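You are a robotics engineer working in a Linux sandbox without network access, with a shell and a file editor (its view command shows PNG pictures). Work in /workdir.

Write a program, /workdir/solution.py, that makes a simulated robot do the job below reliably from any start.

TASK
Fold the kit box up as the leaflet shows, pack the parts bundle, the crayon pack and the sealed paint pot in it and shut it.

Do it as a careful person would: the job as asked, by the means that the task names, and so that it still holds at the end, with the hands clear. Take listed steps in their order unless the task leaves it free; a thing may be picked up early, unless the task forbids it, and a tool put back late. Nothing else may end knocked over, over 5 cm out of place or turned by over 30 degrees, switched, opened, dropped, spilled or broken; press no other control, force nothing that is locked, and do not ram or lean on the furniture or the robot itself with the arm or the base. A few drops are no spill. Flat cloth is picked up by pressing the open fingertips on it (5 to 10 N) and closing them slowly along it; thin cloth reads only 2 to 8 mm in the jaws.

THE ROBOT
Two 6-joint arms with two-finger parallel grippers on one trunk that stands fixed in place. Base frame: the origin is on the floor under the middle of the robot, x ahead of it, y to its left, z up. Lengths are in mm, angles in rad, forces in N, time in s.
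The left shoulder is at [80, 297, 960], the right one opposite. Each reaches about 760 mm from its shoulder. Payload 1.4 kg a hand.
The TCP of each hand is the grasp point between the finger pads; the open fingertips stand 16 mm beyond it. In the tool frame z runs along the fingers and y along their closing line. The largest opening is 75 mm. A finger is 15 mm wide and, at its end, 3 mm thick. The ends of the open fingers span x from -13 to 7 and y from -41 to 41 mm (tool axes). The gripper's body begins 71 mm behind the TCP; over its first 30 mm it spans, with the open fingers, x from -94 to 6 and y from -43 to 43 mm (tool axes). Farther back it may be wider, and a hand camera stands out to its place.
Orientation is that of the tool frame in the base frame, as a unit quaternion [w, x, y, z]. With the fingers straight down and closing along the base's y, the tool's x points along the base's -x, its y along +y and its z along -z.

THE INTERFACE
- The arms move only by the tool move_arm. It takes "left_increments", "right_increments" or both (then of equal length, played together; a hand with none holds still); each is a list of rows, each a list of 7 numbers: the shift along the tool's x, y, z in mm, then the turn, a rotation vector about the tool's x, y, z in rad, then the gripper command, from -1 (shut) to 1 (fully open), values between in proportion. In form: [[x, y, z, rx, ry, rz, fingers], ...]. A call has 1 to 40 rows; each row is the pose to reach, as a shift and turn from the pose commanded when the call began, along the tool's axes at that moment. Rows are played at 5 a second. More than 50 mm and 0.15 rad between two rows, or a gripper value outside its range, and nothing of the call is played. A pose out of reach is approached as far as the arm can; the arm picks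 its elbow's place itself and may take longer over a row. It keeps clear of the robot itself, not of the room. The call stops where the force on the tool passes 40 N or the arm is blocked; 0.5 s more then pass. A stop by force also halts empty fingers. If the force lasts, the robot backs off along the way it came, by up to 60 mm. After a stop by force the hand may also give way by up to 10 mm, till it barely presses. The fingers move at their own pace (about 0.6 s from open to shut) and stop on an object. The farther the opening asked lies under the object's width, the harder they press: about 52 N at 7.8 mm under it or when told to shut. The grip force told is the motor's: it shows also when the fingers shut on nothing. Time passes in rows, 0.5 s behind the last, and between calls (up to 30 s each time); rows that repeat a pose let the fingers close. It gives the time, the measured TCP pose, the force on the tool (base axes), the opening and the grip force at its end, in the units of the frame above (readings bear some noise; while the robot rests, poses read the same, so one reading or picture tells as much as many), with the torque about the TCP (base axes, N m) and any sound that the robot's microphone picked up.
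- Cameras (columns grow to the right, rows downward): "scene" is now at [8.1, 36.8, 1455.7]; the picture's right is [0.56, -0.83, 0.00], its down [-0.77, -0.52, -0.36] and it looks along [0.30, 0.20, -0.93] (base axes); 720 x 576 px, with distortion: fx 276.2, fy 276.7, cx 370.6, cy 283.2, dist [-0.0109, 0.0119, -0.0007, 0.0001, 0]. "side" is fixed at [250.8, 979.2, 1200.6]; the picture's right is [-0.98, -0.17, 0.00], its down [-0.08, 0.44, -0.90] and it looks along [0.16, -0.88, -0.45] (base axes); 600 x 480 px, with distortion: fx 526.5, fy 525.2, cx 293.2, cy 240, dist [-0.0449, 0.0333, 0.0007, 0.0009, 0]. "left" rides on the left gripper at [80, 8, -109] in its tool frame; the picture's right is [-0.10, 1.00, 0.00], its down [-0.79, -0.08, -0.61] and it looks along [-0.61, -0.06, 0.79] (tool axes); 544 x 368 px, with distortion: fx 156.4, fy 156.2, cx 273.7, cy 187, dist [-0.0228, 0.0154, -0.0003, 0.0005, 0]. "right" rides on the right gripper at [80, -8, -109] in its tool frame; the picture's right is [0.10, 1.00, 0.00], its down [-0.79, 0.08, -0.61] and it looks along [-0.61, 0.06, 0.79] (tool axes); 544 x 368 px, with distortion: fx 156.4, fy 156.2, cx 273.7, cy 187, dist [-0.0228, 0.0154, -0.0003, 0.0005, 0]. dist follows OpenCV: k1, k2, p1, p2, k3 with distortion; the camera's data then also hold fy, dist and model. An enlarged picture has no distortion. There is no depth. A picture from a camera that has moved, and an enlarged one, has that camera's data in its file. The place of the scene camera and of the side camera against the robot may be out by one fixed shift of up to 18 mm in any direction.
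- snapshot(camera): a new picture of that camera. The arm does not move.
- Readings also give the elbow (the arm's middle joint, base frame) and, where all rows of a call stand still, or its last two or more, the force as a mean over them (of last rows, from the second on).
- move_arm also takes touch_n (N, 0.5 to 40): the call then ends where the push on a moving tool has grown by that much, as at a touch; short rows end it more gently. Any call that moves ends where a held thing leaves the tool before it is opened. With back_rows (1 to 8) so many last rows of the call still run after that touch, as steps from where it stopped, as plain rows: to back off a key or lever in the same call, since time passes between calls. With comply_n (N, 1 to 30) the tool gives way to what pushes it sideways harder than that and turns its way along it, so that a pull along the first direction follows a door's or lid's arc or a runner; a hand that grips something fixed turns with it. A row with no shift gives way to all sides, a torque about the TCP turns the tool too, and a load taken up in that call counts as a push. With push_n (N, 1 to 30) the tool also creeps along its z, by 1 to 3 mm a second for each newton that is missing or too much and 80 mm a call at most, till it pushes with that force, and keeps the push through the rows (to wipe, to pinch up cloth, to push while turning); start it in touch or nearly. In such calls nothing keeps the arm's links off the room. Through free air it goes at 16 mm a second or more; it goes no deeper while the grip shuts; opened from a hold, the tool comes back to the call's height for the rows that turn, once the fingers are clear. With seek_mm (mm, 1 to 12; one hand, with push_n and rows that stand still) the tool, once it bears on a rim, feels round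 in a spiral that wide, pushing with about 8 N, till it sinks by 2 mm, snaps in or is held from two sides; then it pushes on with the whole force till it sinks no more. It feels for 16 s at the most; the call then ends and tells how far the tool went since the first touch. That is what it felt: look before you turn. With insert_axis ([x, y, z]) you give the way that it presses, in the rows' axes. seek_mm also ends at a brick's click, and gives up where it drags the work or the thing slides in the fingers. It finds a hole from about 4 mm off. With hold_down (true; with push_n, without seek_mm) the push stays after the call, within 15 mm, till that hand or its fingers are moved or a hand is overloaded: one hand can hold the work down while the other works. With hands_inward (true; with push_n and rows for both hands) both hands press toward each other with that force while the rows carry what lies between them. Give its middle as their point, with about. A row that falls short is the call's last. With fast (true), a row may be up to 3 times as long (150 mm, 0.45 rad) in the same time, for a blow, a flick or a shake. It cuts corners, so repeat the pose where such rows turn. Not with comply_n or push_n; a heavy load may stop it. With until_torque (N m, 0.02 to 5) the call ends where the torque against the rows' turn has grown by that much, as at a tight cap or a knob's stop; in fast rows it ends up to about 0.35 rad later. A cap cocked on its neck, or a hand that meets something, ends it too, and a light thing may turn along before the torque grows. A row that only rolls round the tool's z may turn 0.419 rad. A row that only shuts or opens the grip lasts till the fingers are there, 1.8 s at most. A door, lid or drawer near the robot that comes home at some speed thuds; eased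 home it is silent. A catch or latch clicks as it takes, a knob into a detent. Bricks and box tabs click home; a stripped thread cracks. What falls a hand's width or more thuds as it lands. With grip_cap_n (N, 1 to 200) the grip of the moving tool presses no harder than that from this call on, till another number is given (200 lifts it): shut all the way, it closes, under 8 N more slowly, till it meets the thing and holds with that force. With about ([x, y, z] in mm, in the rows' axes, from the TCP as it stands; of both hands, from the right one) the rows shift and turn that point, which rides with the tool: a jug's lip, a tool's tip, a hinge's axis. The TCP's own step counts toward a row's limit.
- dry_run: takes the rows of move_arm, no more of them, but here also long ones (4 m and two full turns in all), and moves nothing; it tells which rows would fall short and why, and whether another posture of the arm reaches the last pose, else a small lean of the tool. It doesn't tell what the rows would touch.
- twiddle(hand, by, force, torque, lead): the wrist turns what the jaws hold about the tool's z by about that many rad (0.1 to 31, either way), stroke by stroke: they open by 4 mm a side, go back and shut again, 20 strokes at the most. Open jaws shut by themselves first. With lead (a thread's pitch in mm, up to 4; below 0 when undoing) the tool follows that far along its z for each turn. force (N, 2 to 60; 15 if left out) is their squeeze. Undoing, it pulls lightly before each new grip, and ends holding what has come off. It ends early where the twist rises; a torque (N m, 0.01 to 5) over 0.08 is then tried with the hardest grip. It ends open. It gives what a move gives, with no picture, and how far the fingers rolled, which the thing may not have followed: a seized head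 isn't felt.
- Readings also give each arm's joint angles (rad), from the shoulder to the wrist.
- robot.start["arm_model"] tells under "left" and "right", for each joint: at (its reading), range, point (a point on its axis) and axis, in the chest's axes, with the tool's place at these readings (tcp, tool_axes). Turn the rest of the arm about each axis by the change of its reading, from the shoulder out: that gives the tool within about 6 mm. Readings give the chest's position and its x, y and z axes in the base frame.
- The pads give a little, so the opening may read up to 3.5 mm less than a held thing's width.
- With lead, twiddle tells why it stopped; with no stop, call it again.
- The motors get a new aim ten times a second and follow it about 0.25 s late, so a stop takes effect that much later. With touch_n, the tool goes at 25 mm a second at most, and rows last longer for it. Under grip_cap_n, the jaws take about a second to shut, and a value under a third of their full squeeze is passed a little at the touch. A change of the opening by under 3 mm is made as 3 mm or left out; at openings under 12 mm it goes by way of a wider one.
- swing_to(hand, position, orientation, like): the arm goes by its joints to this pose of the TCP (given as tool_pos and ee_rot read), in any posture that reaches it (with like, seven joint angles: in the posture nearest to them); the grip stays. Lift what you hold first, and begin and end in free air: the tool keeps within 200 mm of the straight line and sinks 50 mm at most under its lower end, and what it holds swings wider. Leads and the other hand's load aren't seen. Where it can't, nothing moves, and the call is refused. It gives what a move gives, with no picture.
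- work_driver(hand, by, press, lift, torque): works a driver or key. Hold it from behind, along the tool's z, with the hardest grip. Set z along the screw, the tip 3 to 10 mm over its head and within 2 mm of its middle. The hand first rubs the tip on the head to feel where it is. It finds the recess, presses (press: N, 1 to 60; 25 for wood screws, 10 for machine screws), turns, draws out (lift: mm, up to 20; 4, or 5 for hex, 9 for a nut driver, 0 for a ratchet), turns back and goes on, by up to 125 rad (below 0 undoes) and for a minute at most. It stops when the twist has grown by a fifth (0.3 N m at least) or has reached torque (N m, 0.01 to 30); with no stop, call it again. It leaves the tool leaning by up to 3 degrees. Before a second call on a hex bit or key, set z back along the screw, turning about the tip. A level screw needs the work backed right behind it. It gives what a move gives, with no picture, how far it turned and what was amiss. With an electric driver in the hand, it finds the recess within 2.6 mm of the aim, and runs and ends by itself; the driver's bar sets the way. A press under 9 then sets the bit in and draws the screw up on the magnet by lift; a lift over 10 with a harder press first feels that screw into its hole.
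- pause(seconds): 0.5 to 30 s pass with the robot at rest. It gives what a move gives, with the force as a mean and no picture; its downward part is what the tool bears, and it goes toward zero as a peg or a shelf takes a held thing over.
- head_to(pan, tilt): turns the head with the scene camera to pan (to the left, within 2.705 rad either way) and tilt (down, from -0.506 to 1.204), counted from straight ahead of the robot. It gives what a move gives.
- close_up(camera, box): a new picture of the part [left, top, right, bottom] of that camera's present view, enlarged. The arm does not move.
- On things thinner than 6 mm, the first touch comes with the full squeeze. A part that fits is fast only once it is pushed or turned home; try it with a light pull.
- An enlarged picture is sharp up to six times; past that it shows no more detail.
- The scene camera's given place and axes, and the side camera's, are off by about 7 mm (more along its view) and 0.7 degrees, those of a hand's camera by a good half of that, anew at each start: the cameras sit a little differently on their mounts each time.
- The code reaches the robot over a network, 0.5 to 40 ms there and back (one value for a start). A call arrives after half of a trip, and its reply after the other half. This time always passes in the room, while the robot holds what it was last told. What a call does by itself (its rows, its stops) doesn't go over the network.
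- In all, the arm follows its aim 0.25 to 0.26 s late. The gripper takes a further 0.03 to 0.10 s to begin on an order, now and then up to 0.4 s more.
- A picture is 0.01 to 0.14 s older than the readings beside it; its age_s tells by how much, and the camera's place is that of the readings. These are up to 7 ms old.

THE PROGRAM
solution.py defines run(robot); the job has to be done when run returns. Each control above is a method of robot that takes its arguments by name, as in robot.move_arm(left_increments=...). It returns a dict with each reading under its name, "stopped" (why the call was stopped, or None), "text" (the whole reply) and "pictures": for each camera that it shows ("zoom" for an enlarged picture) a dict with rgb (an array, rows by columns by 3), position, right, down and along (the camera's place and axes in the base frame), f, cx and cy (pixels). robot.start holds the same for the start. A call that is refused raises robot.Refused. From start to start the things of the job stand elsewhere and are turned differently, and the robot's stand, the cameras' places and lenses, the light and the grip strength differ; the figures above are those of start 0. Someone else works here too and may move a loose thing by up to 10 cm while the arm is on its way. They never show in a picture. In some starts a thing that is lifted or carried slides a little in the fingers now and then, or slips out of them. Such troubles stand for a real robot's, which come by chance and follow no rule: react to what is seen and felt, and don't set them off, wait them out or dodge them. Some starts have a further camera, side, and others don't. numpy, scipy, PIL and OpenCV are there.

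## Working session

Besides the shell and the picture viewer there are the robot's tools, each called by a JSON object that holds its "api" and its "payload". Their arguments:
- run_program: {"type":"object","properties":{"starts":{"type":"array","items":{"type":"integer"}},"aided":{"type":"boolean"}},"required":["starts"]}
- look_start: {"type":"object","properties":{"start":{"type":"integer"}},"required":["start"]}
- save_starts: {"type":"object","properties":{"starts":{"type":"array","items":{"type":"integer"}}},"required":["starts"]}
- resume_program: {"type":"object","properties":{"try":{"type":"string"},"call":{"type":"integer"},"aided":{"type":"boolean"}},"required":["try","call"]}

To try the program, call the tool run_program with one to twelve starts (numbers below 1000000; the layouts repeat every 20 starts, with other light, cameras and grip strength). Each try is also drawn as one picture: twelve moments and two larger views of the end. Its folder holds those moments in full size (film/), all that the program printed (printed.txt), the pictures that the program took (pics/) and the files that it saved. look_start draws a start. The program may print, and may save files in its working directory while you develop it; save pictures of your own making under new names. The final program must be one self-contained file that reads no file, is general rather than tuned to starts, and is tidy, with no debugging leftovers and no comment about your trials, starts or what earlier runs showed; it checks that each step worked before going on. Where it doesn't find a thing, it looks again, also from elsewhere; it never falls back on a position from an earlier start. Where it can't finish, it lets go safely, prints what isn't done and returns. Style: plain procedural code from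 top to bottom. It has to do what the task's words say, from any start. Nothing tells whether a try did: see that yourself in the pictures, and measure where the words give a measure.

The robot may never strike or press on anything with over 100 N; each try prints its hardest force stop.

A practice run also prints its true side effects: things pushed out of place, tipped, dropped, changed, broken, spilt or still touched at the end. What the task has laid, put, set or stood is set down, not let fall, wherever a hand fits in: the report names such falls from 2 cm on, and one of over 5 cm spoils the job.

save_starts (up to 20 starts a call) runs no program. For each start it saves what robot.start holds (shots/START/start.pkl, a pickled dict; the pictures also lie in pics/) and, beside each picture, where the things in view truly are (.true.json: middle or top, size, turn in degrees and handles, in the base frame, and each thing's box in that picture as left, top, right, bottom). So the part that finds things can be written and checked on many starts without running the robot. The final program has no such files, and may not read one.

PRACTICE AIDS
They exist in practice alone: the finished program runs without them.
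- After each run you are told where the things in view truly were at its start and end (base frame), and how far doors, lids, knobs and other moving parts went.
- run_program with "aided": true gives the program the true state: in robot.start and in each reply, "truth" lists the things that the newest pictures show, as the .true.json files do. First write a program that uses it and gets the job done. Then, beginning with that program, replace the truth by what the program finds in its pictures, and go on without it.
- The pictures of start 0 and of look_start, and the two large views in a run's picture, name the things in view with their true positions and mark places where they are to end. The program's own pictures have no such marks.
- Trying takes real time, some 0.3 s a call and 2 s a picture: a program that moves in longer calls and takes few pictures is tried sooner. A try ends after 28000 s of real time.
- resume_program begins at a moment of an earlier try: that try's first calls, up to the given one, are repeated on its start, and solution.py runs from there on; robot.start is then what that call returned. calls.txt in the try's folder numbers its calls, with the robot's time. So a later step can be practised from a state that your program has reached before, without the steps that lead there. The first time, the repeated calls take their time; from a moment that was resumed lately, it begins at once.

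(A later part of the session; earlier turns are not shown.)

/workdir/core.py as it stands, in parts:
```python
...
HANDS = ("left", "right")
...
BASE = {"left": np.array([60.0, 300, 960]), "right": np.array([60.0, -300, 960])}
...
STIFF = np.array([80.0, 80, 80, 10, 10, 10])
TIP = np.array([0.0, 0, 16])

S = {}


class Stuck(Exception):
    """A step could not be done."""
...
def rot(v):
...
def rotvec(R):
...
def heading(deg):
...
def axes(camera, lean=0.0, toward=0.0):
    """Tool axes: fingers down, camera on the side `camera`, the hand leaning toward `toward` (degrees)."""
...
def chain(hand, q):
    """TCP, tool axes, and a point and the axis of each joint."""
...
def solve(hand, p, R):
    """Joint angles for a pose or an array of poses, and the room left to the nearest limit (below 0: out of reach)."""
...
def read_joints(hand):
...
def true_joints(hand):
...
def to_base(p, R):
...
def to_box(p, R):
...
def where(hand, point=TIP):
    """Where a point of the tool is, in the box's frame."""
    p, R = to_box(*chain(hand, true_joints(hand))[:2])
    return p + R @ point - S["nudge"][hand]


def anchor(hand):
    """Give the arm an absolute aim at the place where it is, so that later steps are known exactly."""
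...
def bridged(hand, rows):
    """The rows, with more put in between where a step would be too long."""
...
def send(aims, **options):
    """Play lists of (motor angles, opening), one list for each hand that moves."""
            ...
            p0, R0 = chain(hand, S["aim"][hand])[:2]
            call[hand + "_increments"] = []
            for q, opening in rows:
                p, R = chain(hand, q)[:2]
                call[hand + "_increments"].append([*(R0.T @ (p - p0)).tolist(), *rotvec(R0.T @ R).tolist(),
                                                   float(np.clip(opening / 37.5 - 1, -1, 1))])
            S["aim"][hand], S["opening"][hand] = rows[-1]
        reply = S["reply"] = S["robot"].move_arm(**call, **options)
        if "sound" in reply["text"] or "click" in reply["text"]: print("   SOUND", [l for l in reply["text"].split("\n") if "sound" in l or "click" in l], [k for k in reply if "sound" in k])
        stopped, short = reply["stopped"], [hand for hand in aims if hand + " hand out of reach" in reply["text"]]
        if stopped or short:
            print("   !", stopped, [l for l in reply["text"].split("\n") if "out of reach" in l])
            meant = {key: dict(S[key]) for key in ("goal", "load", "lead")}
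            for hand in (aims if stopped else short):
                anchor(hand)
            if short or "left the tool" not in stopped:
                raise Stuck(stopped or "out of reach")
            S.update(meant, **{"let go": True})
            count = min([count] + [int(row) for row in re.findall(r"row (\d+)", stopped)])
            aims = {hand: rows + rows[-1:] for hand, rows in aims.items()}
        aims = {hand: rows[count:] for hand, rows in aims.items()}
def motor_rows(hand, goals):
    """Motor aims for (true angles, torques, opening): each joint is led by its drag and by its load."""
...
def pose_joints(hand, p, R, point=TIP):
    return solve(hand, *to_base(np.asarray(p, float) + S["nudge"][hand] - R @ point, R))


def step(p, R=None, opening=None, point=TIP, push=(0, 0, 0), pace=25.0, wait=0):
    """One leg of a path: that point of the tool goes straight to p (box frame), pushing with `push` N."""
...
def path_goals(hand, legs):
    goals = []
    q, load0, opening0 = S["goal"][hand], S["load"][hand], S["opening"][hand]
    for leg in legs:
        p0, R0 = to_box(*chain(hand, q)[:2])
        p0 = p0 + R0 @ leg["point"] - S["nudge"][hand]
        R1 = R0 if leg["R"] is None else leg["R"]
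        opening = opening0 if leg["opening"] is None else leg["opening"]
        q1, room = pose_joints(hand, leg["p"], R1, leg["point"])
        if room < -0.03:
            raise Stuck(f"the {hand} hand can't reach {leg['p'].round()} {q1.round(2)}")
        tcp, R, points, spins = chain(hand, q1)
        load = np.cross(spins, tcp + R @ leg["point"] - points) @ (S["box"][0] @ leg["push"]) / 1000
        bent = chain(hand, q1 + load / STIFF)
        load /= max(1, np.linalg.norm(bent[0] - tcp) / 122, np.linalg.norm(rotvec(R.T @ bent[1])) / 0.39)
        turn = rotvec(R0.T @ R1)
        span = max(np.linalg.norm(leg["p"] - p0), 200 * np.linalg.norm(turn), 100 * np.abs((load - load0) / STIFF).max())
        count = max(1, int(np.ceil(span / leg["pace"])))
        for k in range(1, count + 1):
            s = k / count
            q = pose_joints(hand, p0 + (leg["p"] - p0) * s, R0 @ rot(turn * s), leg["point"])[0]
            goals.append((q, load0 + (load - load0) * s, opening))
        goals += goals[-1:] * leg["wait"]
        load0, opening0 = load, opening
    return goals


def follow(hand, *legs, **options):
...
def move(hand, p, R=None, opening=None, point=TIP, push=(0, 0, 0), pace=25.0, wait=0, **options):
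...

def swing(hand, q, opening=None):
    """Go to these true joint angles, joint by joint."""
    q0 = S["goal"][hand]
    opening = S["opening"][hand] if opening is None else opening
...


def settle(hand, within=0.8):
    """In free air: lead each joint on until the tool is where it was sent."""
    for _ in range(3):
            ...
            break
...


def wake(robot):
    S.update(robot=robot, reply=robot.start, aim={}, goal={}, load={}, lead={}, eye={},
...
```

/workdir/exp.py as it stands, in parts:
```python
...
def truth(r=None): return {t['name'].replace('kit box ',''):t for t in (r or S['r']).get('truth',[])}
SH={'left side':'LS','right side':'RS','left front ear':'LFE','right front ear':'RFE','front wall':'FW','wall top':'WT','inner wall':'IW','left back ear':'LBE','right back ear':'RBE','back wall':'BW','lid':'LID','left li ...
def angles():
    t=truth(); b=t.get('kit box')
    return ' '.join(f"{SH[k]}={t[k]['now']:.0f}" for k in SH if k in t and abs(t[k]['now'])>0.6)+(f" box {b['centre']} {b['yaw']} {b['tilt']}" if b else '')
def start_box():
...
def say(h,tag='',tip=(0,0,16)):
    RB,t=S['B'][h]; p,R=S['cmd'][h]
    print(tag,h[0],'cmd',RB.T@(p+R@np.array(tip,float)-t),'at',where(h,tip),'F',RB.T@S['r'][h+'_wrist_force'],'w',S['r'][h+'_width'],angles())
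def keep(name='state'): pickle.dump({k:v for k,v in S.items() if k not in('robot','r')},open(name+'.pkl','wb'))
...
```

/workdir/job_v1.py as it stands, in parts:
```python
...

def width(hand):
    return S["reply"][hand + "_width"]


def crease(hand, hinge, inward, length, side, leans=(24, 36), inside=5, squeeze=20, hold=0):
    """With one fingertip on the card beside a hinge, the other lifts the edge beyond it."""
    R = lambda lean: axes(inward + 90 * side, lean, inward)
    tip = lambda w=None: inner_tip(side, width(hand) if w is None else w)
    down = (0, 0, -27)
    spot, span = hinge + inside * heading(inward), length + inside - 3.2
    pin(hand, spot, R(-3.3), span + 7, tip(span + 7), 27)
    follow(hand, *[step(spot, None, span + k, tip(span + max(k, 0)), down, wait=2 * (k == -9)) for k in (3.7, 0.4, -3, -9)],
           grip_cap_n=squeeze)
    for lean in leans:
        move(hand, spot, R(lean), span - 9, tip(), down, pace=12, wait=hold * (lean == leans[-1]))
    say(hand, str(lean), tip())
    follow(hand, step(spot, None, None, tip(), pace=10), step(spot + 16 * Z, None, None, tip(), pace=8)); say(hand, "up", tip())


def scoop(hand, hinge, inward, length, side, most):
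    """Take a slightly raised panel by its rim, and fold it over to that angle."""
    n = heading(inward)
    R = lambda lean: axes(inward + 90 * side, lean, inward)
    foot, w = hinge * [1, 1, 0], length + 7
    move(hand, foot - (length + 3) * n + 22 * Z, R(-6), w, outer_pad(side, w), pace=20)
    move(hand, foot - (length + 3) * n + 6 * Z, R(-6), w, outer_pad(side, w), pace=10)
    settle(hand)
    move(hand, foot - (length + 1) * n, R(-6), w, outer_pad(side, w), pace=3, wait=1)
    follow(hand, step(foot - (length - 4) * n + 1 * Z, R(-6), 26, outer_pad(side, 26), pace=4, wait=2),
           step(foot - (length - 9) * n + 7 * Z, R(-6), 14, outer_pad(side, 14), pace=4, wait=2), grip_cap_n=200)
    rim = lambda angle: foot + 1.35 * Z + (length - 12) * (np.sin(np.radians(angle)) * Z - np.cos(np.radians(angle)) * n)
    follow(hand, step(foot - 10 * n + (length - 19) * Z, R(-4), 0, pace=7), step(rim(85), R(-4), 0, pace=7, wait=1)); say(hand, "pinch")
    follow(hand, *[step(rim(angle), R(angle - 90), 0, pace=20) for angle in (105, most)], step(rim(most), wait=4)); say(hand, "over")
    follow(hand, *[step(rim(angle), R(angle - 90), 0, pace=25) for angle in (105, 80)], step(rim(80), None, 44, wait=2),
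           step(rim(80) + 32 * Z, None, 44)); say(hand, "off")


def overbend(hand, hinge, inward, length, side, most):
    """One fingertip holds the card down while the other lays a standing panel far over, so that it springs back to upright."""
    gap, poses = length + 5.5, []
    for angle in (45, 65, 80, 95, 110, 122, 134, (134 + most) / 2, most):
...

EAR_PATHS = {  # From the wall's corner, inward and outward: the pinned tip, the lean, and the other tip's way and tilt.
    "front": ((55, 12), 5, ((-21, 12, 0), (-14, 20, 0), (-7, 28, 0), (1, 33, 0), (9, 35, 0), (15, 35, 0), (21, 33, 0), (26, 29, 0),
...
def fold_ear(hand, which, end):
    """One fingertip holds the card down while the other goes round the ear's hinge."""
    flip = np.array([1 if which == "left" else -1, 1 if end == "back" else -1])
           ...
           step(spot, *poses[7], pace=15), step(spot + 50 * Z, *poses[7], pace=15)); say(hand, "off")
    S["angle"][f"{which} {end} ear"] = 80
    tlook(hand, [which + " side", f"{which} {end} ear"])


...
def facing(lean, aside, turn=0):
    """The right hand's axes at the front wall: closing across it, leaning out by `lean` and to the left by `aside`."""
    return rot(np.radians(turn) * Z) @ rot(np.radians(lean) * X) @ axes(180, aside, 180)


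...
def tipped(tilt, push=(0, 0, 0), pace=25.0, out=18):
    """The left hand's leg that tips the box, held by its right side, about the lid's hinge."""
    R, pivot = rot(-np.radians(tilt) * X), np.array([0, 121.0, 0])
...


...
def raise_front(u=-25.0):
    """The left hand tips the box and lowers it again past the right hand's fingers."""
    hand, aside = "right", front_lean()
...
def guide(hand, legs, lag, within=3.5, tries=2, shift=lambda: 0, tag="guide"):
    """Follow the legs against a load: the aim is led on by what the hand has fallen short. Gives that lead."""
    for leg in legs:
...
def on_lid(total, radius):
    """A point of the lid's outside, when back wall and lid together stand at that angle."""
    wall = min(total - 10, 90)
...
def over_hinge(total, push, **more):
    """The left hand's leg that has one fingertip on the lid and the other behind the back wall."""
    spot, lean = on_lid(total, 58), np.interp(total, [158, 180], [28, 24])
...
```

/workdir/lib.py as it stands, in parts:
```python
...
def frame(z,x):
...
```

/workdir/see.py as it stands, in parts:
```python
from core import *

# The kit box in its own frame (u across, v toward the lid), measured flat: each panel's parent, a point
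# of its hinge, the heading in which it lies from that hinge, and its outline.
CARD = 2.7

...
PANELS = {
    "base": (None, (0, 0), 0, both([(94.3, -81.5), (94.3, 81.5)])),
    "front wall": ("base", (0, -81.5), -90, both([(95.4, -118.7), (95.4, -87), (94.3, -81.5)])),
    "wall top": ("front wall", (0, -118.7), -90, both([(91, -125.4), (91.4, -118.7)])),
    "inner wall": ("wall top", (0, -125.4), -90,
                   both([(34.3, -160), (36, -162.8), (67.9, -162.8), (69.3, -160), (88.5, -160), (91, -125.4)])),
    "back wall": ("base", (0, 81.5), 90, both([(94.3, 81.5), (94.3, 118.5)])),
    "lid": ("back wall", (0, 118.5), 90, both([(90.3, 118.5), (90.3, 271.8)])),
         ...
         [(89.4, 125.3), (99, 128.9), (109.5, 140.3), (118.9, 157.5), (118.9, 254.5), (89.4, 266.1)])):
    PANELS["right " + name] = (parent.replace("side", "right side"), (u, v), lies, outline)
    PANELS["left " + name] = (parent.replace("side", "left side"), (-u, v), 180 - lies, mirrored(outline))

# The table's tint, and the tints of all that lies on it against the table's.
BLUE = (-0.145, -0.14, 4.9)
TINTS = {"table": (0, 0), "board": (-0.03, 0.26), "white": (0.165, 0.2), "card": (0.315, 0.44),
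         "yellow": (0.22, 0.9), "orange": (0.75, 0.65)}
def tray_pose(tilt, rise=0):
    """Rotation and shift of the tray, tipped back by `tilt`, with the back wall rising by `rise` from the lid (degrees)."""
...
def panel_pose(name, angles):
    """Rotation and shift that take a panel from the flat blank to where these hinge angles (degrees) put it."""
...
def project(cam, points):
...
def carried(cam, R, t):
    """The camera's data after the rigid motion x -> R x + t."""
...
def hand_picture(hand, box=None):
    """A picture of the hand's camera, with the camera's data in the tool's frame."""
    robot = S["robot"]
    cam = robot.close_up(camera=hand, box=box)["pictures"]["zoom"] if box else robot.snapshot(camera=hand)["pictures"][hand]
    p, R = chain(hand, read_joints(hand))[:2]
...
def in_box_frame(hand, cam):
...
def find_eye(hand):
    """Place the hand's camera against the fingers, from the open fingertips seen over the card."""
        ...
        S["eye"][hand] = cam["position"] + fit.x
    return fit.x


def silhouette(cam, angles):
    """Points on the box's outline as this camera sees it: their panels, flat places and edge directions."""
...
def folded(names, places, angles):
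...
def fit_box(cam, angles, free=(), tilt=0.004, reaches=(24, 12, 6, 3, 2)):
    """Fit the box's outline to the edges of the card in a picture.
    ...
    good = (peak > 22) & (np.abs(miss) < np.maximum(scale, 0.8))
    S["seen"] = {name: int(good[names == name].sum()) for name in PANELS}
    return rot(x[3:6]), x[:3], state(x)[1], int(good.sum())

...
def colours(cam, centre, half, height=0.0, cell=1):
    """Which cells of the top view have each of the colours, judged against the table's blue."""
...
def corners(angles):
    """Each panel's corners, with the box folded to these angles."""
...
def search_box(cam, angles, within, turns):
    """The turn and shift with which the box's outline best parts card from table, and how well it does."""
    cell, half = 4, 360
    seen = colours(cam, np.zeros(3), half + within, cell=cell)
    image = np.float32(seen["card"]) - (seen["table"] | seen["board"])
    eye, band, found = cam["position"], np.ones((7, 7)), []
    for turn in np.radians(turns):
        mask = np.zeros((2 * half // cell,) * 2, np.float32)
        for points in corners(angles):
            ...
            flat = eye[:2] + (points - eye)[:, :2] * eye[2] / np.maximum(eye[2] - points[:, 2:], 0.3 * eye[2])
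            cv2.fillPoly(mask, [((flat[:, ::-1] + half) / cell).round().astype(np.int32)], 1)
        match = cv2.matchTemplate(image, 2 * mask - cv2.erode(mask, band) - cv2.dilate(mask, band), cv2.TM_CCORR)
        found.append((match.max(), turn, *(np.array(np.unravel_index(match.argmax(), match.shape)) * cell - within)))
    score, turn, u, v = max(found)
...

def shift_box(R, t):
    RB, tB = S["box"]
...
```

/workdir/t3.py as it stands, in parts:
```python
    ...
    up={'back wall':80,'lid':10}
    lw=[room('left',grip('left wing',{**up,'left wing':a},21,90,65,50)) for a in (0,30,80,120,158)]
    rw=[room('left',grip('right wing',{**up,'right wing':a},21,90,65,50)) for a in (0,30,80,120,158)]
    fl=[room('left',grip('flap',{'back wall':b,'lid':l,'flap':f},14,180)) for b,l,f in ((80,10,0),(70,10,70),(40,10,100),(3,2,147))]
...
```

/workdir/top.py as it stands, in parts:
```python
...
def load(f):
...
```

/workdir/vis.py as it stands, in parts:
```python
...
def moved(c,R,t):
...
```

```bash
cd /workdir && python3 - <<'E'
s=open('core.py').read()
a=s.index('def swing('); b=s.index('def settle(')
s=s[:a]+'''def swing(hand, *postures, opening=None):
    """Go through these true joint angles, joint by joint."""
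    q0, goals = S["goal"][hand], []
    for q in postures:
        count = int(np.abs((q - q0) * [1.6, 1.4, 1.2, 1, 1, 1]).max() / 0.12) + 1
        goals += [(q, np.zeros(6), S["opening"][hand] if opening is None else opening) for q in np.linspace(q0, q, count + 1)[1:]]
        q0 = q
    send({hand: motor_rows(hand, goals)})


'''+s[b:]
a=s.index('def wake(')
s=s[:a]+'''def width(hand):
    return S["reply"][hand + "_width"]


def aimed(hand, **more):
    """The leg that keeps the hand where it was last sent."""
    p, R = to_box(*chain(hand, S["goal"][hand])[:2])
    return step(p + R @ TIP, R, **more)


def backed(leg, by, **more):
    """That leg, drawn back along the fingers."""
    return dict(leg, p=leg["p"] - by * leg["R"][:, 2], **more)


def toward_shoulder(hand, p):
    """Heading (degrees) and distance from a point of the box's frame to the arm's base."""
    d = to_box(BASE[hand], np.eye(3))[0] - p
    return np.degrees(np.arctan2(d[1], d[0])), np.hypot(d[0], d[1])


def eased(hand, leg, z):
    """The joints for a leg at height z, leaned and drawn toward the shoulder as far as it takes to get there."""
    back, p = toward_shoulder(hand, leg["p"])[0], np.array([*leg["p"][:2], z])
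    ways = [pose_joints(hand, p + max(0, k - 9) * 12 * heading(back),
                        rot(np.radians(4 * min(k, 9)) * heading(back + 90)) @ leg["R"], leg["point"]) for k in range(24)]
    return max(ways, key=lambda way: min(way[1], 0.04))[0]


def lift(hand, height=75):
    leg = aimed(hand)
    swing(hand, *[eased(hand, leg, min(z, height)) for z in np.arange(leg["p"][2] + 40, height + 30, 40)])


def travel(hand, leg, height=75):
    """Up, over at that height, and down to that leg."""
    lift(hand, height)
    anchor(hand)
    q = eased(hand, leg, max(leg["p"][2], height))
    swing(hand, *[np.array([q[0], *DRAWN_IN])] * int(abs(q[0] - S["goal"][hand][0]) > 0.9), q, opening=leg["opening"])
    follow(hand, dict(leg, push=np.zeros(3), pace=25.0, wait=1))


def park(hand):
    if np.abs(S["goal"][hand] - [PARKED[hand], *DRAWN_IN]).max() > 0.15:
        lift(hand)
        anchor(hand)
        swing(hand, np.array([S["goal"][hand][0], *DRAWN_IN]), np.array([PARKED[hand], *DRAWN_IN]))


def wake(robot):
    S.update(robot=robot, reply=robot.start, aim={}, goal={}, load={}, lead={}, eye={}, angle={}, clicks=0, holds=False,
             offset={hand: np.zeros(6) for hand in HANDS}, opening={hand: 75.0 for hand in HANDS},
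             box=(np.eye(3), np.array([0, 0, TABLE])))
    for hand in HANDS:
        anchor(hand)
'''
s=s.replace(' - S["nudge"][hand]','').replace(' + S["nudge"][hand]','')
s=s.replace('TIP = np.array([0.0, 0, 16])\n','TIP = np.array([0.0, 0, 16])\nPARKED, DRAWN_IN = {"left": -1.3, "right": -0.5}, (0, 1.7, 1.3, 1.57, 0)\nTABLE = 740.0\n')
s=s.replace('''        if "sound" in reply["text"] or "click" in reply["text"]: print("   SOUND", [l for l in reply["text"].split("\\n") if "sound" in l or "click" in l], [k for k in reply if "sound" in k])
''','''        S["clicks"] += reply["text"].count("click")
        if "heard" in reply["text"]: print("   SOUND", [l for l in reply["text"].split("\\n") if "heard" in l])  #dev
''')
s=s.replace('''if "out of reach" in l])\n''','''if "out of reach" in l])  #dev\n''')
s=s.replace('''raise Stuck(f"the {hand} hand can't reach {leg['p'].round()} {q1.round(2)}")''','''print("   !", leg["p"].round(), q1.round(2), S["box"][1])  #dev
            raise Stuck(f"the {hand} hand can't reach its work")''')
open('core.py','w').write(s)

s=open('see.py').read()
a=s.index('def shift_box(')
s=s[:a]+'''def find_box(cam, angles, free=(), tilt=0.004):
    """Fit the box where it is believed to be, and also where its colour is, in case it has been moved."""
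    fit = fit_box(cam, angles, free, tilt)
    R0, t0, _ = search_box(cam, angles, 120, range(-36, 37, 6))
    if np.linalg.norm(t0 - fit[1]) + 150 * np.linalg.norm(rotvec(R0.T @ fit[0])) > 18:
        R, t, found, count = fit_box(carried(cam, R0.T, -R0.T @ t0), angles, free, tilt)
        if count > 1.15 * fit[3] + 5:
            return R0 @ R, t0 + R0 @ t, found, count
    return fit


def shift_box(R, t):
    RB, tB = S["box"]
    S["box"] = (RB @ rot(Z * rotvec(R)[2]), tB + RB @ (t * [1, 1, 0]))


def look(hand, *free, guesses=()):
    """Bring the box's place and these hinges' angles up to date from the hand's camera. Gives the first one's angle,
    for which the fit also starts from the guesses."""
    picture = hand_picture(hand)
    R, t, angles, count = find_box(in_box_frame(hand, picture), S["angle"], free)
    fits = [(R, t, angles, count)]
    for guess in guesses:
        R1, t1, angles, count = fit_box(carried(in_box_frame(hand, picture), R.T, -R.T @ t), {**S["angle"], free[0]: guess}, free)
        fits.append((R @ R1, t + R @ t1, angles, count - 3))
    R, t, angles, count = max(fits, key=lambda fit: fit[3])
    told(hand, picture, free, guesses, fits)  #dev
    if count < 25:
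        raise Stuck("the box is not to be seen")
    shift_box(R, t)
    S["angle"] = angles
    return angles[free[0]] if free else None


def scene_picture(box=None):
    """A picture of the head's camera, with the camera's data in the box's frame."""
    robot = S["robot"]
    cam = robot.close_up(camera="scene", box=box)["pictures"]["zoom"] if box else robot.snapshot(camera="scene")["pictures"]["scene"]
    return in_scene_frame(cam)


def in_scene_frame(cam):
    RB, tB = S["box"]
    return carried(carried(cam, *S["head error"]), RB.T, -RB.T @ tB)


def spot_box():
    """With both arms parked, the head's camera finds the box anywhere before the robot. Gives the picture."""
    for hand in HANDS:
        park(hand)
    for pan in (0.15, 0.7, -0.4):
        S["reply"] = S["robot"].head_to(pan=pan, tilt=1.05)
        raw = S["robot"].snapshot(camera="scene")["pictures"]["scene"]
        S["box"] = (np.eye(3), np.array([400, 120, TABLE]))
        shift_box(*search_box(in_scene_frame(raw), S["angle"], 320, range(0, 360, 5))[:2])
        R, t, _, count = fit_box(in_scene_frame(raw), S["angle"])
        shift_box(R, t)
        if count >= 40:
            return raw
    raise Stuck("the box is not to be seen")


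def map_table(raw):
    """Maps of the table: the distance to the leaflet and the board of goods, and the distance inside its edge."""
    seen = colours(carried(carried(raw, *S["head error"]), np.eye(3), -TABLE * Z), np.array([500, 0]), 700, cell=CELL)
    blank = np.zeros(seen["table"].shape, np.uint8)
    for points in corners({}):
        cv2.fillPoly(blank, [cells(S["box"][1] + points @ S["box"][0].T)[:, ::-1].round().astype(np.int32)], 1)
    blank[:int(cells(np.array([215, 0]))[0])] = 1
    blank = cv2.dilate(blank, np.ones((3, 3))) > 0
    things = np.uint8((seen["white"] | seen["board"] | seen["yellow"]) & ~blank)
    things = cv2.morphologyEx(cv2.morphologyEx(things, cv2.MORPH_OPEN, np.ones((3, 3))), cv2.MORPH_CLOSE, np.ones((9, 9)))
    table = cv2.morphologyEx(things | seen["table"] | blank, cv2.MORPH_CLOSE, np.ones((5, 5)))
    depth = lambda mask: CELL * (cv2.distanceTransform(mask, cv2.DIST_L2, 5) - cv2.distanceTransform(1 - mask, cv2.DIST_L2, 5))
    S.update(clear=-depth(things), table=depth(table))


def cells(points):
    return (points[..., :2] - [-200, -700]) / CELL


def lookup(name, points):
    """A map's values at these points of the base frame."""
    return map_coordinates(S[name], np.moveaxis(cells(points), -1, 0), order=1, mode="nearest")


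def fit_arms(looks, box):
    """The joints' offsets and the box's place that explain where the cameras saw the tools."""
    def misses(x):
        RB, rows = rot(Z * x[3]) @ box[0], []
        for hand, q, p, R in looks:
            p1, R1 = chain(hand, q + x[4:].reshape(2, 6)[HANDS.index(hand)])[:2]
            rows += [p1 - box[1] - x[:3] - RB @ p, 150 * rotvec(R1 @ (RB @ R).T)]
        return np.concatenate(rows + [x[:4] / [12, 12, 3, 0.03], x[4:] / np.tile([0.025, 0.03, 0.03, 0.04, 0.04, 0.06], 2)])

    fit = least_squares(misses, np.zeros(16), loss="soft_l1", f_scale=2.0)
    S["box"] = (rot(Z * fit.x[3]) @ box[0], box[1] + fit.x[:3])
    for hand, offset in zip(HANDS, fit.x[4:].reshape(2, 6)):
        S["goal"][hand] = S["goal"][hand] + offset - S["offset"][hand]
        S["offset"][hand] = offset
    return np.abs(fit.fun[:-16]).max()


def calibrate():
    """Both hands look at the flat blank from several postures, which tells how arms and cameras differ from their readings."""
    S["head error"] = (np.eye(3), np.zeros(3))
    spot_box()
    box, looks, miss = S["box"], [], 0
    views = {"right": (((0, 0, 45), 0, 0, 0), ((-40, 40, 50), -50, 10, 60), ((0, -40, 45), 50, 10, -60)),
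             "left": (((0, 0, 45), 0, 0, 0), ((-30, -30, 45), 60, 22, 150), ((40, -30, 45), -60, 22, -90),
                      ((10, 20, 50), -10, 25, 0))}
    for hand in ("right", "left"):
        for p, turn, lean, way in views[hand]:
            back, far = toward_shoulder(hand, p)
            leg = step(p, rot(np.radians(lean) * heading(back + way + 90)) @ axes(back + turn, np.clip((far - 420) / 4, 0, 35), back), 75)
            if hand not in S["eye"] or not any(seen[0] == hand for seen in looks):
                travel(hand, leg)
            elif margins(hand, {0: [leg]}, place()[None]).min() > 0:
                follow(hand, dict(leg, wait=1))
            if hand not in S["eye"]:
                find_eye(hand)
            R, t, _, count = find_box(in_box_frame(hand, hand_picture(hand)), {}, tilt=0.05)
            if count >= 50 and hand in S["eye"]:
                tcp, tool = to_box(*chain(hand, true_joints(hand))[:2])
                looks.append((hand, read_joints(hand), R.T @ (tcp - t), R.T @ tool))
                miss = fit_arms(looks, box)
            else:
                shift_box(R, t)
            print("  cal", hand[0], count, t, "%.1f" % miss, S["eye"].get(hand))  #dev
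        park(hand)
    true = S["box"]
    raw = spot_box()
    if len(looks) < 5 or miss > 8 or np.linalg.norm(S["box"][1] - box[1]) + 150 * np.linalg.norm(rotvec(box[0].T @ S["box"][0])) > 10:
        raise Stuck("the looks at the blank don't agree")
    R = true[0] @ S["box"][0].T
    S["head error"], S["box"] = (R, true[1] - R @ S["box"][1]), true
    map_table(raw)


def place():
    """The box's x, y and heading (degrees)."""
    return np.array([*S["box"][1][:2], np.degrees(rotvec(S["box"][0])[2])])


def frames(places):
    return rot(np.radians(places[:, 2:]) * Z), np.column_stack([places[:, :2], np.full(len(places), S["box"][1][2])])


def margins(hand, options, places):
    """For each option's legs and each place of the box: the least room to the joints' limits, the robot's shelf and the
    things on the table (rad, or 100 mm)."""
    (RB, tB), rooms = frames(places), []
    for legs in options.values():
        R = RB[:, None] @ [leg["R"] for leg in legs]
        tips = tB[:, None] + [leg["p"] for leg in legs] @ RB.swapaxes(1, 2)
        p = tips - np.einsum("nmij,mj->nmi", R, [leg["point"] for leg in legs])
        balls = p[:, :, None] + HAND_BALLS[:, :3] @ R.swapaxes(2, 3)
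        gap = (np.hypot(*np.maximum(balls[..., ::2] - SHELF, 0).T).T - HAND_BALLS[:, 3]).min(axis=2)
        if "clear" in S:
            gap = np.minimum(gap, lookup("clear", tips) + 0.6 * (tips[..., 2] - TABLE) - 8)
        rooms.append(np.minimum(solve(hand, p, R)[1], gap / 100).min(axis=1))
    return np.array(rooms)
'''
s=s.replace('''    S["seen"] = {name: int(good[names == name].sum()) for name in PANELS}\n''','')
s=s.replace("    return fit.x\n","")
s=s.replace('''BLUE = (''','''CELL = 4
BLUE = (''').replace('''# The table's tint, and the tints of all that lies on it against the table's.
CELL = 4
''','''CELL = 4

# The table's tint, and the tints of all that lies on it against the table's.
''')
s=s.replace("from core import *\n","from core import *\ntold = lambda *a: S.get('told', lambda *a: None)(*a)  #dev\n")
s=s.replace("cell, half = 4, 360","half = 360").replace("cell=cell)\n    image","cell=CELL)\n    image").replace("(2 * half // cell,)","(2 * half // CELL,)").replace("+ half) / cell).round()","+ half) / CELL).round()").replace("* cell - within","* CELL - within")
open('see.py','w').write(s)
s=open('core.py').read()
s=s.replace('TABLE = 740.0\n','''# Balls (middle in the tool's frame, radius) that hold a hand, and the front edge (x, z) of the shelf that bears the arms.
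HAND_BALLS = np.array([(-44, 0, -95, 48), (-44, 0, -166, 45), (80, 8, -109, 20), (0, 0, 0, 25)])
SHELF = (160, 862)
TABLE = 740.0
''')
open('core.py','w').write(s)
E
cat > dev.py <<'E'
import pickle,sys,glob,time
from see import *
np.set_printoptions(precision=1,suppress=True,linewidth=170)
def truth(r=None): return {t['name'].replace('kit box ',''):t for t in (r or S['reply']).get('truth',[])}
SH={'left side':'LS','right side':'RS','left front ear':'LFE','right front ear':'RFE','front wall':'FW','wall top':'WT','inner wall':'IW','left back ear':'LBE','right back ear':'RBE','back wall':'BW','lid':'LID','left lid wing':'LW','right lid wing':'RW','lid flap':'FL','flap':'FL','left wing':'LW','right wing':'RW'}
def angles():
    t=truth(); b=t.get('kit box')
    la=S.setdefault('la',{}); ch=[k for k in SH if k in t and abs(t[k]['now']-la.get(k,0))>1.5]
    la.update({k:t[k]['now'] for k in ch})
    s=' '.join(f"{SH[k]}={t[k]['now']:.0f}" for k in ch)
    if b:
        k=(b['centre'],b['yaw'],b['tilt'])
        if k!=S.get('lastb'): s+=" box %d,%d,%d %d t%s"%(*k[0],k[1],k[2])
        S['lastb']=k
    return s
class Count:
    def __init__(s,robot,n=0): s.robot=robot; s.n=n; s.start=robot.start; s.Refused=robot.Refused
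    def __getattr__(s,k):
        f=getattr(s.robot,k)
        def g(**kw):
            s.n+=1; r=f(**kw)
            if 'truth' in r: S.setdefault('tr',{}).update(truth(r))
            return r
        return g
def keep(name='state'):
    S['n']=S['robot'].n; print('KEEP',name,'call',S['n'],'t',S['reply']['clock'],summary())
    pickle.dump({k:v for k,v in S.items() if k not in('robot','told')},open(name+'.pkl','wb'))
def summary():
    t=S.get('tr',{}); b=t.get('kit box')
    return ' '.join(f"{SH[k]}={t[k]['now']:.0f}" for k in SH if k in t and abs(t[k]['now'])>3)+(' box %d,%d %d'%(*b['centre'][:2],b['yaw']) if b else '')
def restore(robot,f):
    a,b=f.split('/'); S.update(pickle.load(open(glob.glob(f'/workdir/runs/{a}*/{b}.pkl')[0],'rb'))); S['robot']=Count(robot,S['n']); S['told']=told_
def say(h,tag='',point=TIP):
    r=S['reply']; R=to_box(*chain(h,true_joints(h))[:2])[1]
    print(tag,h[0],where(h,point),'lean',np.degrees(np.arcsin(-R[:2,2])).round(0),'F',(S['box'][0].T@r[h+'_wrist_force']).round(0),'w%.1f'%r[h+'_width'],angles())
def pic(p=(0,0,20),half=110,cam='side'):
    if not S.get('pics') or cam not in S['cams']: return
    c=S['cams'][cam]; u,v=project(c,to_base(np.array(p,float),np.eye(3))[0]); H,W=c['rgb'].shape[:2]
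    hv=half*H/W; u=np.clip(u,half,W-half); v=np.clip(v,hv,H-hv)
    return S['robot'].close_up(camera=cam,box=[int(u-half),int(v-hv),int(u+half),int(v+hv)])['pictures']['zoom']
def begin(robot):
    wake(Count(robot)); S['cams']=robot.start['pictures']; S['told']=told_
def overlay(cam,fit,k=2):
    R,t,ang,_=fit; view=carried(cam,R.T,-R.T@t)
    im=cv2.resize(cam['rgb'][...,::-1].copy(),None,fx=k,fy=k)
    n,p,w=silhouette(view,ang)
    for q in project(view,folded(n,p,ang)): cv2.circle(im,tuple(((q+.5)*k*16-8).astype(int).tolist()),16,(0,255,0),-1,cv2.LINE_AA,4)
    return im
def told_(hand,picture,free,guesses,fits):
    true={k.replace('lid wing','wing').replace('lid flap','flap'):v['now'] for k,v in S.get('tr',{}).items() if 'now' in v}
    R,t,ang,n=max(fits,key=lambda f:f[3]); b=S.get('tr',{}).get('kit box'); RB,tB=S['box']
    pickle.dump(dict(cam=in_box_frame(hand,picture),prior=dict(S['angle']),free=free,guesses=guesses,true=true,fits=fits,box=S['box'],hand=hand,tb=b),open(f"look{S['robot'].n:03d}.pkl",'wb'))
    err=(RB.T@(tB+RB@t-[*b['centre'][:2],740]))[:2].round(0) if b else ''
    print(f"  look{S['robot'].n}",hand[0],[f[3] for f in fits],t[:2].round(0),'%.1f'%np.degrees(rotvec(R)[2]),'err',err,' '.join(f'{SH[k]}={ang[k]:.0f}/{true.get(k,np.nan):.0f}' for k in free))
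E
cat > job.py <<'E'
from dev import *

# Places (x, y, heading) to which the box may be carried.
PLACES = np.stack(np.meshgrid(np.arange(320, 490, 10), np.arange(0, 270, 10), np.arange(20, 56, 4)), axis=-1).reshape(-1, 3)
NOSE = (6, 3.3, 16)


def best(hand, options):
    """The first of these options that leaves the arm enough room, else the one that leaves most."""
    return list(options)[np.minimum(margins(hand, options, place()[None])[:, 0], 0.15).argmax()]


def best_place(stages, grips, lid_up=False):
    """Where the box leaves most room for these stages and keeps clear of all else, and the grip that takes it there.
    None where it is better left."""
    places = np.vstack([place(), PLACES])
    RB, tB = frames(places)
    spots = lambda points: tB[:, None] + np.array(points) @ RB.swapaxes(1, 2)
    room = np.min([margins(*stage, places).max(axis=0) for stage in stages], axis=0)
    if lid_up:
        room = np.minimum(room, (spots([(-119, 240, 0)])[:, 0, 0] - SHELF[0]) / 100)
    outline = np.concatenate([(points + np.roll(points, 1, axis=0) * k) / (1 + k) for points in corners(S["angle"]) for k in (0, 1)])
    clear = (lookup("clear", spots(outline)) + 0.6 * outline[:, 2]).min(axis=1) - 4
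    borne = lookup("table", spots([(u, v, 0) for u in (-94, 94) for v in (-81, 118)])).min(axis=1) + 25
    held = margins(*grips, places)
    held = np.minimum(held, held[:, :1])
    score = np.min([room, held.max(axis=0) + 0.08, clear / 100, borne / 100, np.full(len(room), 0.25)], axis=0)
    k = (score - np.linalg.norm((places - places[0]) * [1, 1, 3], axis=1) / 4000).argmax()
    print("  place", places[0].round(), "%.2f ->" % room[0], places[k].round(), (100 * np.array([room[k], held.max(axis=0)[k], clear[k] / 100, borne[k] / 100])).round())  #dev
    if room[0] < 0.1 and score[k] > room[0] + 0.04:
        return places[k], grips[1][list(grips[1])[held[:, k].argmax()]][0]


def carry(hand, target):
    """Slide the box, which this hand holds, to another place."""
    leg = aimed(hand, pace=14, wait=2)
    S["box"] = tuple(part[0] for part in frames(target[None]))
    follow(hand, leg)
    settle(hand, 2); say(hand, "carried")


def pinch(hand, leg, thick=CARD):
    """From before it, take the card between the fingertips."""
    follow(hand, backed(leg, 6, opening=44, pace=15), dict(leg, opening=26, pace=5), dict(leg, opening=0, wait=3), grip_cap_n=200); say(hand, "pinch")
    if not thick - 2 < width(hand) < thick + 3:
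        raise Stuck("the fingers did not get hold of the card")


def let_go(hand, opening=34, back=45):
    leg = aimed(hand, opening=opening)
    follow(hand, dict(leg, wait=2), backed(leg, back)); say(hand, "off")
    S["holds"] = S["holds"] and hand == "left"


def take_wall(hand, leg, thick=CARD, back=42):
    travel(hand, backed(leg, back, opening=44), 62)
    look(hand)
    pinch(hand, leg, thick)


def facing(lean, aside):
    """The right hand's axes at the front wall: closing across it, leaning out by `lean` and to the left by `aside`."""
    return rot(np.radians(lean) * X) @ axes(180, aside, 180)


def at_front(*poses):
    """The right hand's options for these poses (u, v, z, lean) at the front wall."""
    return "right", {aside: [step(p, facing(lean, aside), 0, (6, 0, 16)) for *p, lean in poses] for aside in range(10, 41, 6)}


def front_grips():
    return at_front((-10, -79, 22, 0), (-10, -79, 62, 0))


def hold_front():
    """The right hand holds the box by its front wall."""
    if not S["holds"]:
        take_wall("right", front_grips()[1][best(*front_grips())][0], 8.4)
        S["holds"] = True


def arrange(*stages):
    """Where these stages would leave the arms too little room, carry the box by a wall to a better place."""
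    lid_up = S["angle"].get("back wall", 0) > 20
    sides = [(u, lean) for u, which in zip((-94, 94), HANDS) for lean in (0, 15, 30) if S["angle"].get(which + " side", 0) > 60]
    grips = front_grips() if lid_up else ("left", {(u, lean): [step([u, 0, z], axes(90, lean, 90)) for z in (20, 60)] for u, lean in sides})
    found = sides and best_place(stages, grips, lid_up)
    if found and lid_up:
        hold_front()
        carry("right", found[0])
    elif found:
        take_wall("left", found[1])
        carry("left", found[0])
        let_go("left")


def inner_tip(side, width):
    return (0, side * (width / 2 + 1.6), 16)


def outer_pad(side, width):
    return (0, -side * width / 2, 16)


def pin(spot, R, opening, point, force):
    """Set one of the left fingertips down on the card and press."""
    move("left", spot + 5 * Z, R, opening, point, pace=12)
    settle("left")
    follow("left", step(spot - 2 * Z, R, opening, point, pace=3), step(spot, R, opening, point, (0, 0, -force), pace=4)); say("left", "pin", point)


def side_hinge(which):
    """The middle of a side's hinge, and the heading from there into the box."""
    return (np.array([-94, 0, CARD]), 0) if which == "left" else (np.array([94, 0, CARD]), 180)


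def side_stage(which):
    hinge, inward = side_hinge(which)
    return "left", {side: [step(hinge + inside * heading(inward) + z * Z, axes(inward + 90 * side, lean, inward), None, point)
                           for inside, z, lean, point in ((-44, 0, -6, outer_pad(side, 44)), (-20, 55, 0, TIP),
                                                          (0, 0, 36, inner_tip(side, 36)), (44, 0, 35, inner_tip(side, 30)))]
                    for side in (1, -1)}


def crease(hinge, inward, side):
    """With one fingertip on the card beside a side's hinge, the other lifts the edge beyond it."""
    R = lambda lean: axes(inward + 90 * side, lean, inward)
    tip = lambda w=None: inner_tip(side, width("left") if w is None else w)
    spot, span, down = hinge + 5 * heading(inward), SIDE + 1.8, (0, 0, -27)
    pin(spot, R(-3.3), span + 7, tip(span + 7), 27)
    follow("left", *[step(spot, None, span + k, tip(span + max(k, 0)), down, wait=2 * (k == -9)) for k in (3.7, 0.4, -3, -9)],
           grip_cap_n=20)
    for lean in (24, 36):
        move("left", spot, R(lean), span - 9, tip(), down, pace=12); say("left", f"crease {lean}", tip())
    follow("left", step(spot, None, None, tip(), pace=10), step(spot + 16 * Z, None, None, tip(), pace=8)); say("left", "up", tip())


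def scoop(hinge, inward, side):
    """Take a slightly raised side by its rim, and fold it over."""
    n, foot = heading(inward), hinge * [1, 1, 0]
    R = lambda lean: axes(inward + 90 * side, lean, inward)
    under = lambda out, z, w, **more: step(foot - (SIDE + out) * n + z * Z, R(-6), w, outer_pad(side, w), **more)
    rim = lambda angle, lean, **more: step(foot + 1.35 * Z + (SIDE - 12) * (np.sin(np.radians(angle)) * Z - np.cos(np.radians(angle)) * n),
                                           R(lean), 0, **more)
    follow("left", under(3, 22, 44, pace=20), under(3, 6, 44, pace=10))
    settle("left")
    follow("left", under(1, 0, 44, pace=3, wait=1))
    follow("left", under(-4, 1, 26, pace=4, wait=2), under(-9, 7, 14, pace=4, wait=2), grip_cap_n=200)
    follow("left", step(foot - 10 * n + (SIDE - 19) * Z, R(-4), 0, pace=7), rim(85, -4, pace=7, wait=1)); say("left", "scooped")
    follow("left", rim(105, 15, pace=20), rim(118, 28, pace=20, wait=4)); say("left", "over")
    follow("left", rim(105, 15), rim(80, -10))
    let_go("left", 44, 34)


def overbend(hinge, inward, side, most=148):
    """One fingertip holds the card down while the other lays a standing side far over, so that it springs back to upright."""
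    gap, poses = SIDE + 5.5, []
    for angle in (45, 65, 80, 95, 110, 122, 134, (134 + most) / 2, most):
        lean = np.interp(angle, [60, 80, 95, 110, 125, 145, 168], [0, 12, 24, 31, 35, 34, 21])
        closing, along, face = (heading(d)[:2] for d in (180 - lean, 180 - angle, 270 - angle))
        corner = CARD / 2 * face - [gap, CARD / 2 + 3.3 * np.sin(np.radians(lean))]
        w = (corner + SIDE * along) @ closing if angle - 90 <= lean else corner @ face / (closing @ face)
        poses.append((axes(inward + 90 * side, lean, inward), w, inner_tip(side, w)))
    spot, down = hinge + (gap + 1.6) * heading(inward), (0, 0, -27)
    follow("left", step(spot + 45 * Z, *poses[0]))
    pin(spot, *poses[0], 27)
    follow("left", *[step(spot, *pose, down, pace=15) for pose in poses[1:]], grip_cap_n=200); say("left", "bent", poses[-1][2])
    follow("left", step(spot, *poses[-1], down, wait=25), *[step(spot, *poses[k], down) for k in (6, 4, 2, 1)],
           step(spot, *poses[1], pace=15), step(spot + 55 * Z, *poses[1], pace=20)); say("left", "eased")


def fold_side(which, later):
    arrange(side_stage(which), *later)
    name, (hinge, inward), side = which + " side", side_hinge(which), best(*side_stage(which))
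    travel("left", step(hinge + 55 * Z, axes(inward + 90 * side), 46, inner_tip(side, 46)))
    if look("left", name, guesses=(55, 85)) < 35:
        crease(hinge, inward, side)
        scoop(hinge, inward, side)
        S["angle"][name] = 60
        if look("left", name, guesses=(15,)) < 35:
            raise Stuck(f"the {name} did not come up")
    overbend(hinge, inward, side)
    S["angle"][name] = 85
    if look("left", name, guesses=(55,)) < 70:
        raise Stuck(f"the {name} does not stand")


EAR_PATHS = {  # From the wall's corner, inward and outward: the pinned tip, the lean, and the other tip's way and tilt.
    "front": ((55, 12), 5, ((-21, 12, 0), (-14, 20, 0), (-7, 28, 0), (1, 33, 0), (9, 35, 0), (15, 35, 0), (21, 33, 0), (26, 29, 0),
                            (28, 24, 0), (28, 18, 0), (26, 12, 0), (21, 2, 0), (18, -5, 0))),
    "back": ((55, -3), 7, ((-16, 22, 20), (-7, 30, 26), (2, 35, 30), (10, 36, 30), (17, 34, 30), (24, 30, 30), (29, 23, 30),
                           (31, 14, 27), (29, 4, 20), (26, -6, 10), (22, -15, 3), (18, -22, 0), (15.5, -25, 0)))}


def ear_legs(which, end):
    flip = np.array([1 if which == "left" else -1, 1 if end == "back" else -1])
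    pivot, lean, path = EAR_PATHS[end]
    spot, legs = np.array([*(flip * (np.array([-94, 78.1]) + pivot)), CARD]), []
    for x, y, tilt in path:
        d = flip * np.subtract(pivot, (x, y))
        way, w = np.degrees(np.arctan2(d[1], d[0])), np.hypot(*d) / np.cos(np.radians(lean)) - 1.6
        legs.append(step(spot, axes(way + 90 * flip[0], lean, way) @ rot(-np.radians(tilt) * Y), w,
                         np.add(inner_tip(flip[0], w), [min(tilt, 6), 0, 0]), (0, 0, -16), pace=15))
    return legs


def raised(leg, by, **more):
    return dict(leg, p=leg["p"] + by * Z, push=np.zeros(3), **more)


def ear_stage(which, end):
    legs = ear_legs(which, end)
    return "left", {0: legs[::3] + [raised(legs[0], 50), raised(legs[7], 50)]}


def fold_ear(which, end, later):
    """One fingertip holds the card down while the other goes round the ear's hinge."""
    arrange(ear_stage(which, end), *later)
    name, legs = f"{which} {end} ear", ear_legs(which, end)
    travel("left", raised(legs[0], 50))
    look("left", which + " side")
    pin(*[legs[0][key] for key in ("p", "R", "opening", "point")], 16)
    follow("left", *legs[1:], grip_cap_n=200); say("left", "swept", legs[-1]["point"])
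    follow("left", dict(legs[-1], wait=25), *[dict(leg, pace=25) for leg in legs[11:6:-1]], raised(legs[7], 0), raised(legs[7], 50)); say("left", "off")
    S["angle"][name] = 72 if end == "front" else 92
    if look("left", name, which + " side", guesses=(25,)) < (55 if end == "front" else 80):
        raise Stuck(f"the {name} does not stay in")


def tipped(tilt, push=(0, 0, 0), pace=25.0, out=18):
    """The left hand's leg that tips the box, held by its right side, about the lid's hinge."""
    R, pivot, lean = rot(-np.radians(tilt) * X), np.array([0, 121.0, 0]), rot(np.radians(out) * Y)
    return step(pivot + R @ ([94, 54, 1] + lean @ (10 * Z) - pivot), R @ lean @ axes(90, 22, 90), 0, push=push, pace=pace)


def front_stages():
    return (("left", {0: [backed(tipped(0), 58), tipped(0), tipped(32), tipped(0, out=0)]}),
            at_front((-25, -150, 190, 10), (-25, -126, 110, 10), (-25, -94, 55, 5), (-25, -75, 10, 0)))


def guide(hand, legs, lag=0, within=3.5, tries=2, shift=lambda: 0):
    """Follow the legs against a load: the aim is led on by what the hand has fallen short. Gives that lead."""
    for leg in legs:
        for _ in range(tries):
            follow(hand, dict(leg, p=leg["p"] + shift() + lag))
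            miss = leg["p"] + shift() - where(hand, leg["point"])
            lag = np.clip(lag + 0.8 * miss, -30, 30); say(hand, f"guide {miss.round()}", leg["point"])
            if np.linalg.norm(miss) < within:
                break
    return lag


def raise_front(aside):
    """The left hand tips the box and lowers it again past the right hand's fingers."""
    beside = lambda v, z, lean, **more: step([-25, v, z], facing(lean, aside), 0, NOSE, **more)
    follow("left", *[tipped(t) for t in (8, 16, 24, 32)]); say("left", "tipped")
    travel("right", beside(-150, 190, 10), 190)
    follow("right", beside(-140, 108, 10), beside(-126, 108, 10)); say("right", "beside", NOSE)
    pic((0, -40, 60), 150)
    path = np.array([(32, -126, 108, 10), (24, -120, 104, 10), (16, -115, 92, 10), (8, -106, 76, 8), (0, -94, 55, 5)])
    for rows in np.linspace(path[:-1], path[1:], 4, axis=1)[:, 1:]:
        legs = {"left": [tipped(t, (0, -2, 0), pace=99) for t in rows[:, 0]],
                "right": [beside(*row, push=(0, 2, 2), pace=99) for row in rows[:, 1:]]}
        send({hand: motor_rows(hand, path_goals(hand, legs[hand])) for hand in HANDS}); say("right", "lower", NOSE)
    follow("left", tipped(0, (0, -2, -8)))
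    follow("left", tipped(0, (0, -4, -12), out=-1)); say("left", "upright")
    pic((0, -40, 40), 130)


def roll_over(aside):
    """The right hand's inner finger rolls the wall's top over and down, the other follows outside the wall."""
    leg = lambda v, z, w, push, **more: step([-25, v, z], facing(0, aside), w, (6, w / 2 + 3.3, 16), push, pace=7, **more)
    arc = lambda a, force: leg(-82.5 + 30 * np.sin(np.radians(a)), 39 + 30 * np.cos(np.radians(a)), 40,
                               force * np.array([0, np.cos(np.radians(a + 15)), -np.sin(np.radians(a + 15))]))
    lag = guide("right", [arc(0, 3), arc(20, 6.5), arc(36, 7.5)])
    lag = guide("right", [leg(-65, 53, 40, (0, 4, -11)), leg(-65, 45, 40, (0, 3, -15)), leg(-65, 39, 40, (0, 2, -18), wait=3)], lag, tries=3)
    pic((0, -80, 30), 110)
    lag = guide("right", [leg(-56, 38, 38, (0, 1, -9))], lag * [1, 1, 0])
    guide("right", [leg(-55, 28, 34, (0, -1, -8)), leg(-57, 18, 27, (0, 0, -7))], lag * [1, 0, 1])
    pic((0, -80, 30), 110)


def click_home(aside):
    """Squeeze the double wall, then press on its top till the tabs click into their slots."""
    leg = lambda z, w, force=0, v=0, **more: step([-25, v - 79, z], facing(0, aside), w, (6, 0, 16), (0, 0, -force), **more)
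    for v in (1, -1.5, 3.5):
        follow("right", *[leg(9, w, 6, pace=4, wait=1) for w in (22, 18, 14, 10)], leg(9, 0, 6, wait=3), grip_cap_n=200); say("right", "squeezed", (6, 0, 16))
        if not 6 < width("right") < 11:
            raise Stuck("the front wall did not roll over")
        follow("left", tipped(0, (0, 0, -6), out=0))
        follow("right", leg(9, 0, 0, wait=2))
        shift_box(np.eye(3), (where("right", (6, 0, 16)) - [0, -79, 0]) * Y); say("right", "wall", (6, 0, 16))
        if not S["clicks"]:
            follow("right", leg(9, 24, wait=2), leg(52, 24))
            anchor("right")
            follow("right", leg(50, 0, 0, v, wait=2))
            settle("right")
            follow("right", leg(38, 0, 0, v, pace=3)); say("right", "on top", (6, 0, 16))
            for force in (9, 16, 23, 29):
                if not S["clicks"] and where("right", (6, 0, 16))[2] > 30:
                    follow("right", leg(39, 0, force, v, pace=5, wait=2)); say("right", f"press {force}", (6, 0, 16))
            follow("right", raised(aimed("right"), 0, pace=8), leg(55, 0), leg(55, 34, wait=2))
        if S["clicks"]:
            return
        follow("right", leg(9, 30, pace=8))
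    raise Stuck("the front wall's tabs did not click")


def fold_front():
    arrange(*front_stages())
    aside = best(*front_stages()[1])
    take_wall("left", tipped(0), back=58)
    raise_front(aside)
    keep("raised")
    roll_over(aside)
    keep("rolled")
    click_home(aside)
    let_go("right", 34, 15)
    park("right")
    let_go("left", 40, 58)
    S["angle"].update({"front wall": 90, "wall top": 82, "inner wall": 98, "left front ear": 90, "right front ear": 90,
                       "left side": 88, "right side": 88})


def by_wall(grip, tilt, push=0, turn=None, **more):
    """The left hand's leg that tips the tray, held by its right side, about the back wall's hinge."""
    (v, lean), (R, t) = grip, tray_pose(tilt)
    return step(R @ [94, v, 14] + t, axes(90, lean + (tilt if turn is None else turn), 90), 0, push=(0, 0, -push), **more)


def back_stage():
    return "left", {grip: [backed(by_wall(grip, 0), 42)] + [by_wall(grip, tilt) for tilt in (0, 45, 70, 93)]
                    for grip in ((-20, -10), (0, -10), (20, 0), (-20, -20), (0, -20), (20, -15), (40, -5), (40, -20))}


def raise_back():
    """The tray is stood on its back wall, which creases that hinge, and set down where the lid has room to rise."""
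    arrange(back_stage())
    grip = best(*back_stage())
    take_wall("left", by_wall(grip, 0))
    follow("left", *[by_wall(grip, tilt, push, pace=18) for tilt, push in ((15, 3), (30, 4), (45, 5), (60, 7), (78, 9), (93, 9))]); say("left", "tipped")
    follow("left", by_wall(grip, 93, 9, wait=25), by_wall(grip, 70, 3), by_wall(grip, 46)); say("left", "back")
    S["angle"].update({"back wall": 42, "lid": 8})
    down = [by_wall(grip, tilt, 2, turn=28 - grip[1], pace=12) for tilt in (34, 20, 8, 0)]
    found = best_place([*push_stages(CREASING), wing_stage("right", LID_CREASED)], ("left", {0: [by_wall(grip, 46), down[-1], backed(down[-1], 45)]}), True)
    if found:
        carry("left", found[0])
    follow("left", *down, grip_cap_n=6); say("left", "down")
    let_go("left", 40)
    if survey("back wall", "lid", guesses=(5,)) < 22:
        raise Stuck("the back wall does not stay up")


def survey(*free, guesses=()):
    """The left hand looks at the box and its raised lid."""
    travel("left", step([-30, 50, 225], axes(180, 10, 180), 50), 225)
    return look("left", *free, guesses=guesses)


def opened():
    """The angle at which back wall and lid together stand."""
    return S["angle"]["back wall"] + S["angle"]["lid"]


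def on_lid(total, radius):
    """A point of the lid's outside, when back wall and lid together stand at that angle."""
    wall = min(total - 10, 90)
    R, t = panel_pose("lid", {"back wall": wall, "lid": total - wall})
    return R @ [0, 118.5 + radius, 0] + t


# How far out the lid's top edge is, and the fingertip's way from upright on: the angle, its distance from the hinge, the lean.
CREASING = (183, ((112, 140, 0), (124, 105, 8), (136, 90, 16), (147, 90, 22)))
SHUTTING = (154.6, ((112, 110, 0), (120, 80, 8), (128, 60, 15), (140, 58, 20), (150, 58, 24), (158, 58, 26)))
LID_CREASED = {"back wall": 47, "lid": 26}


def push_legs(way):
    """The left hand pushes the lid over: by its top edge till it is past upright, then by a fingertip on its face."""
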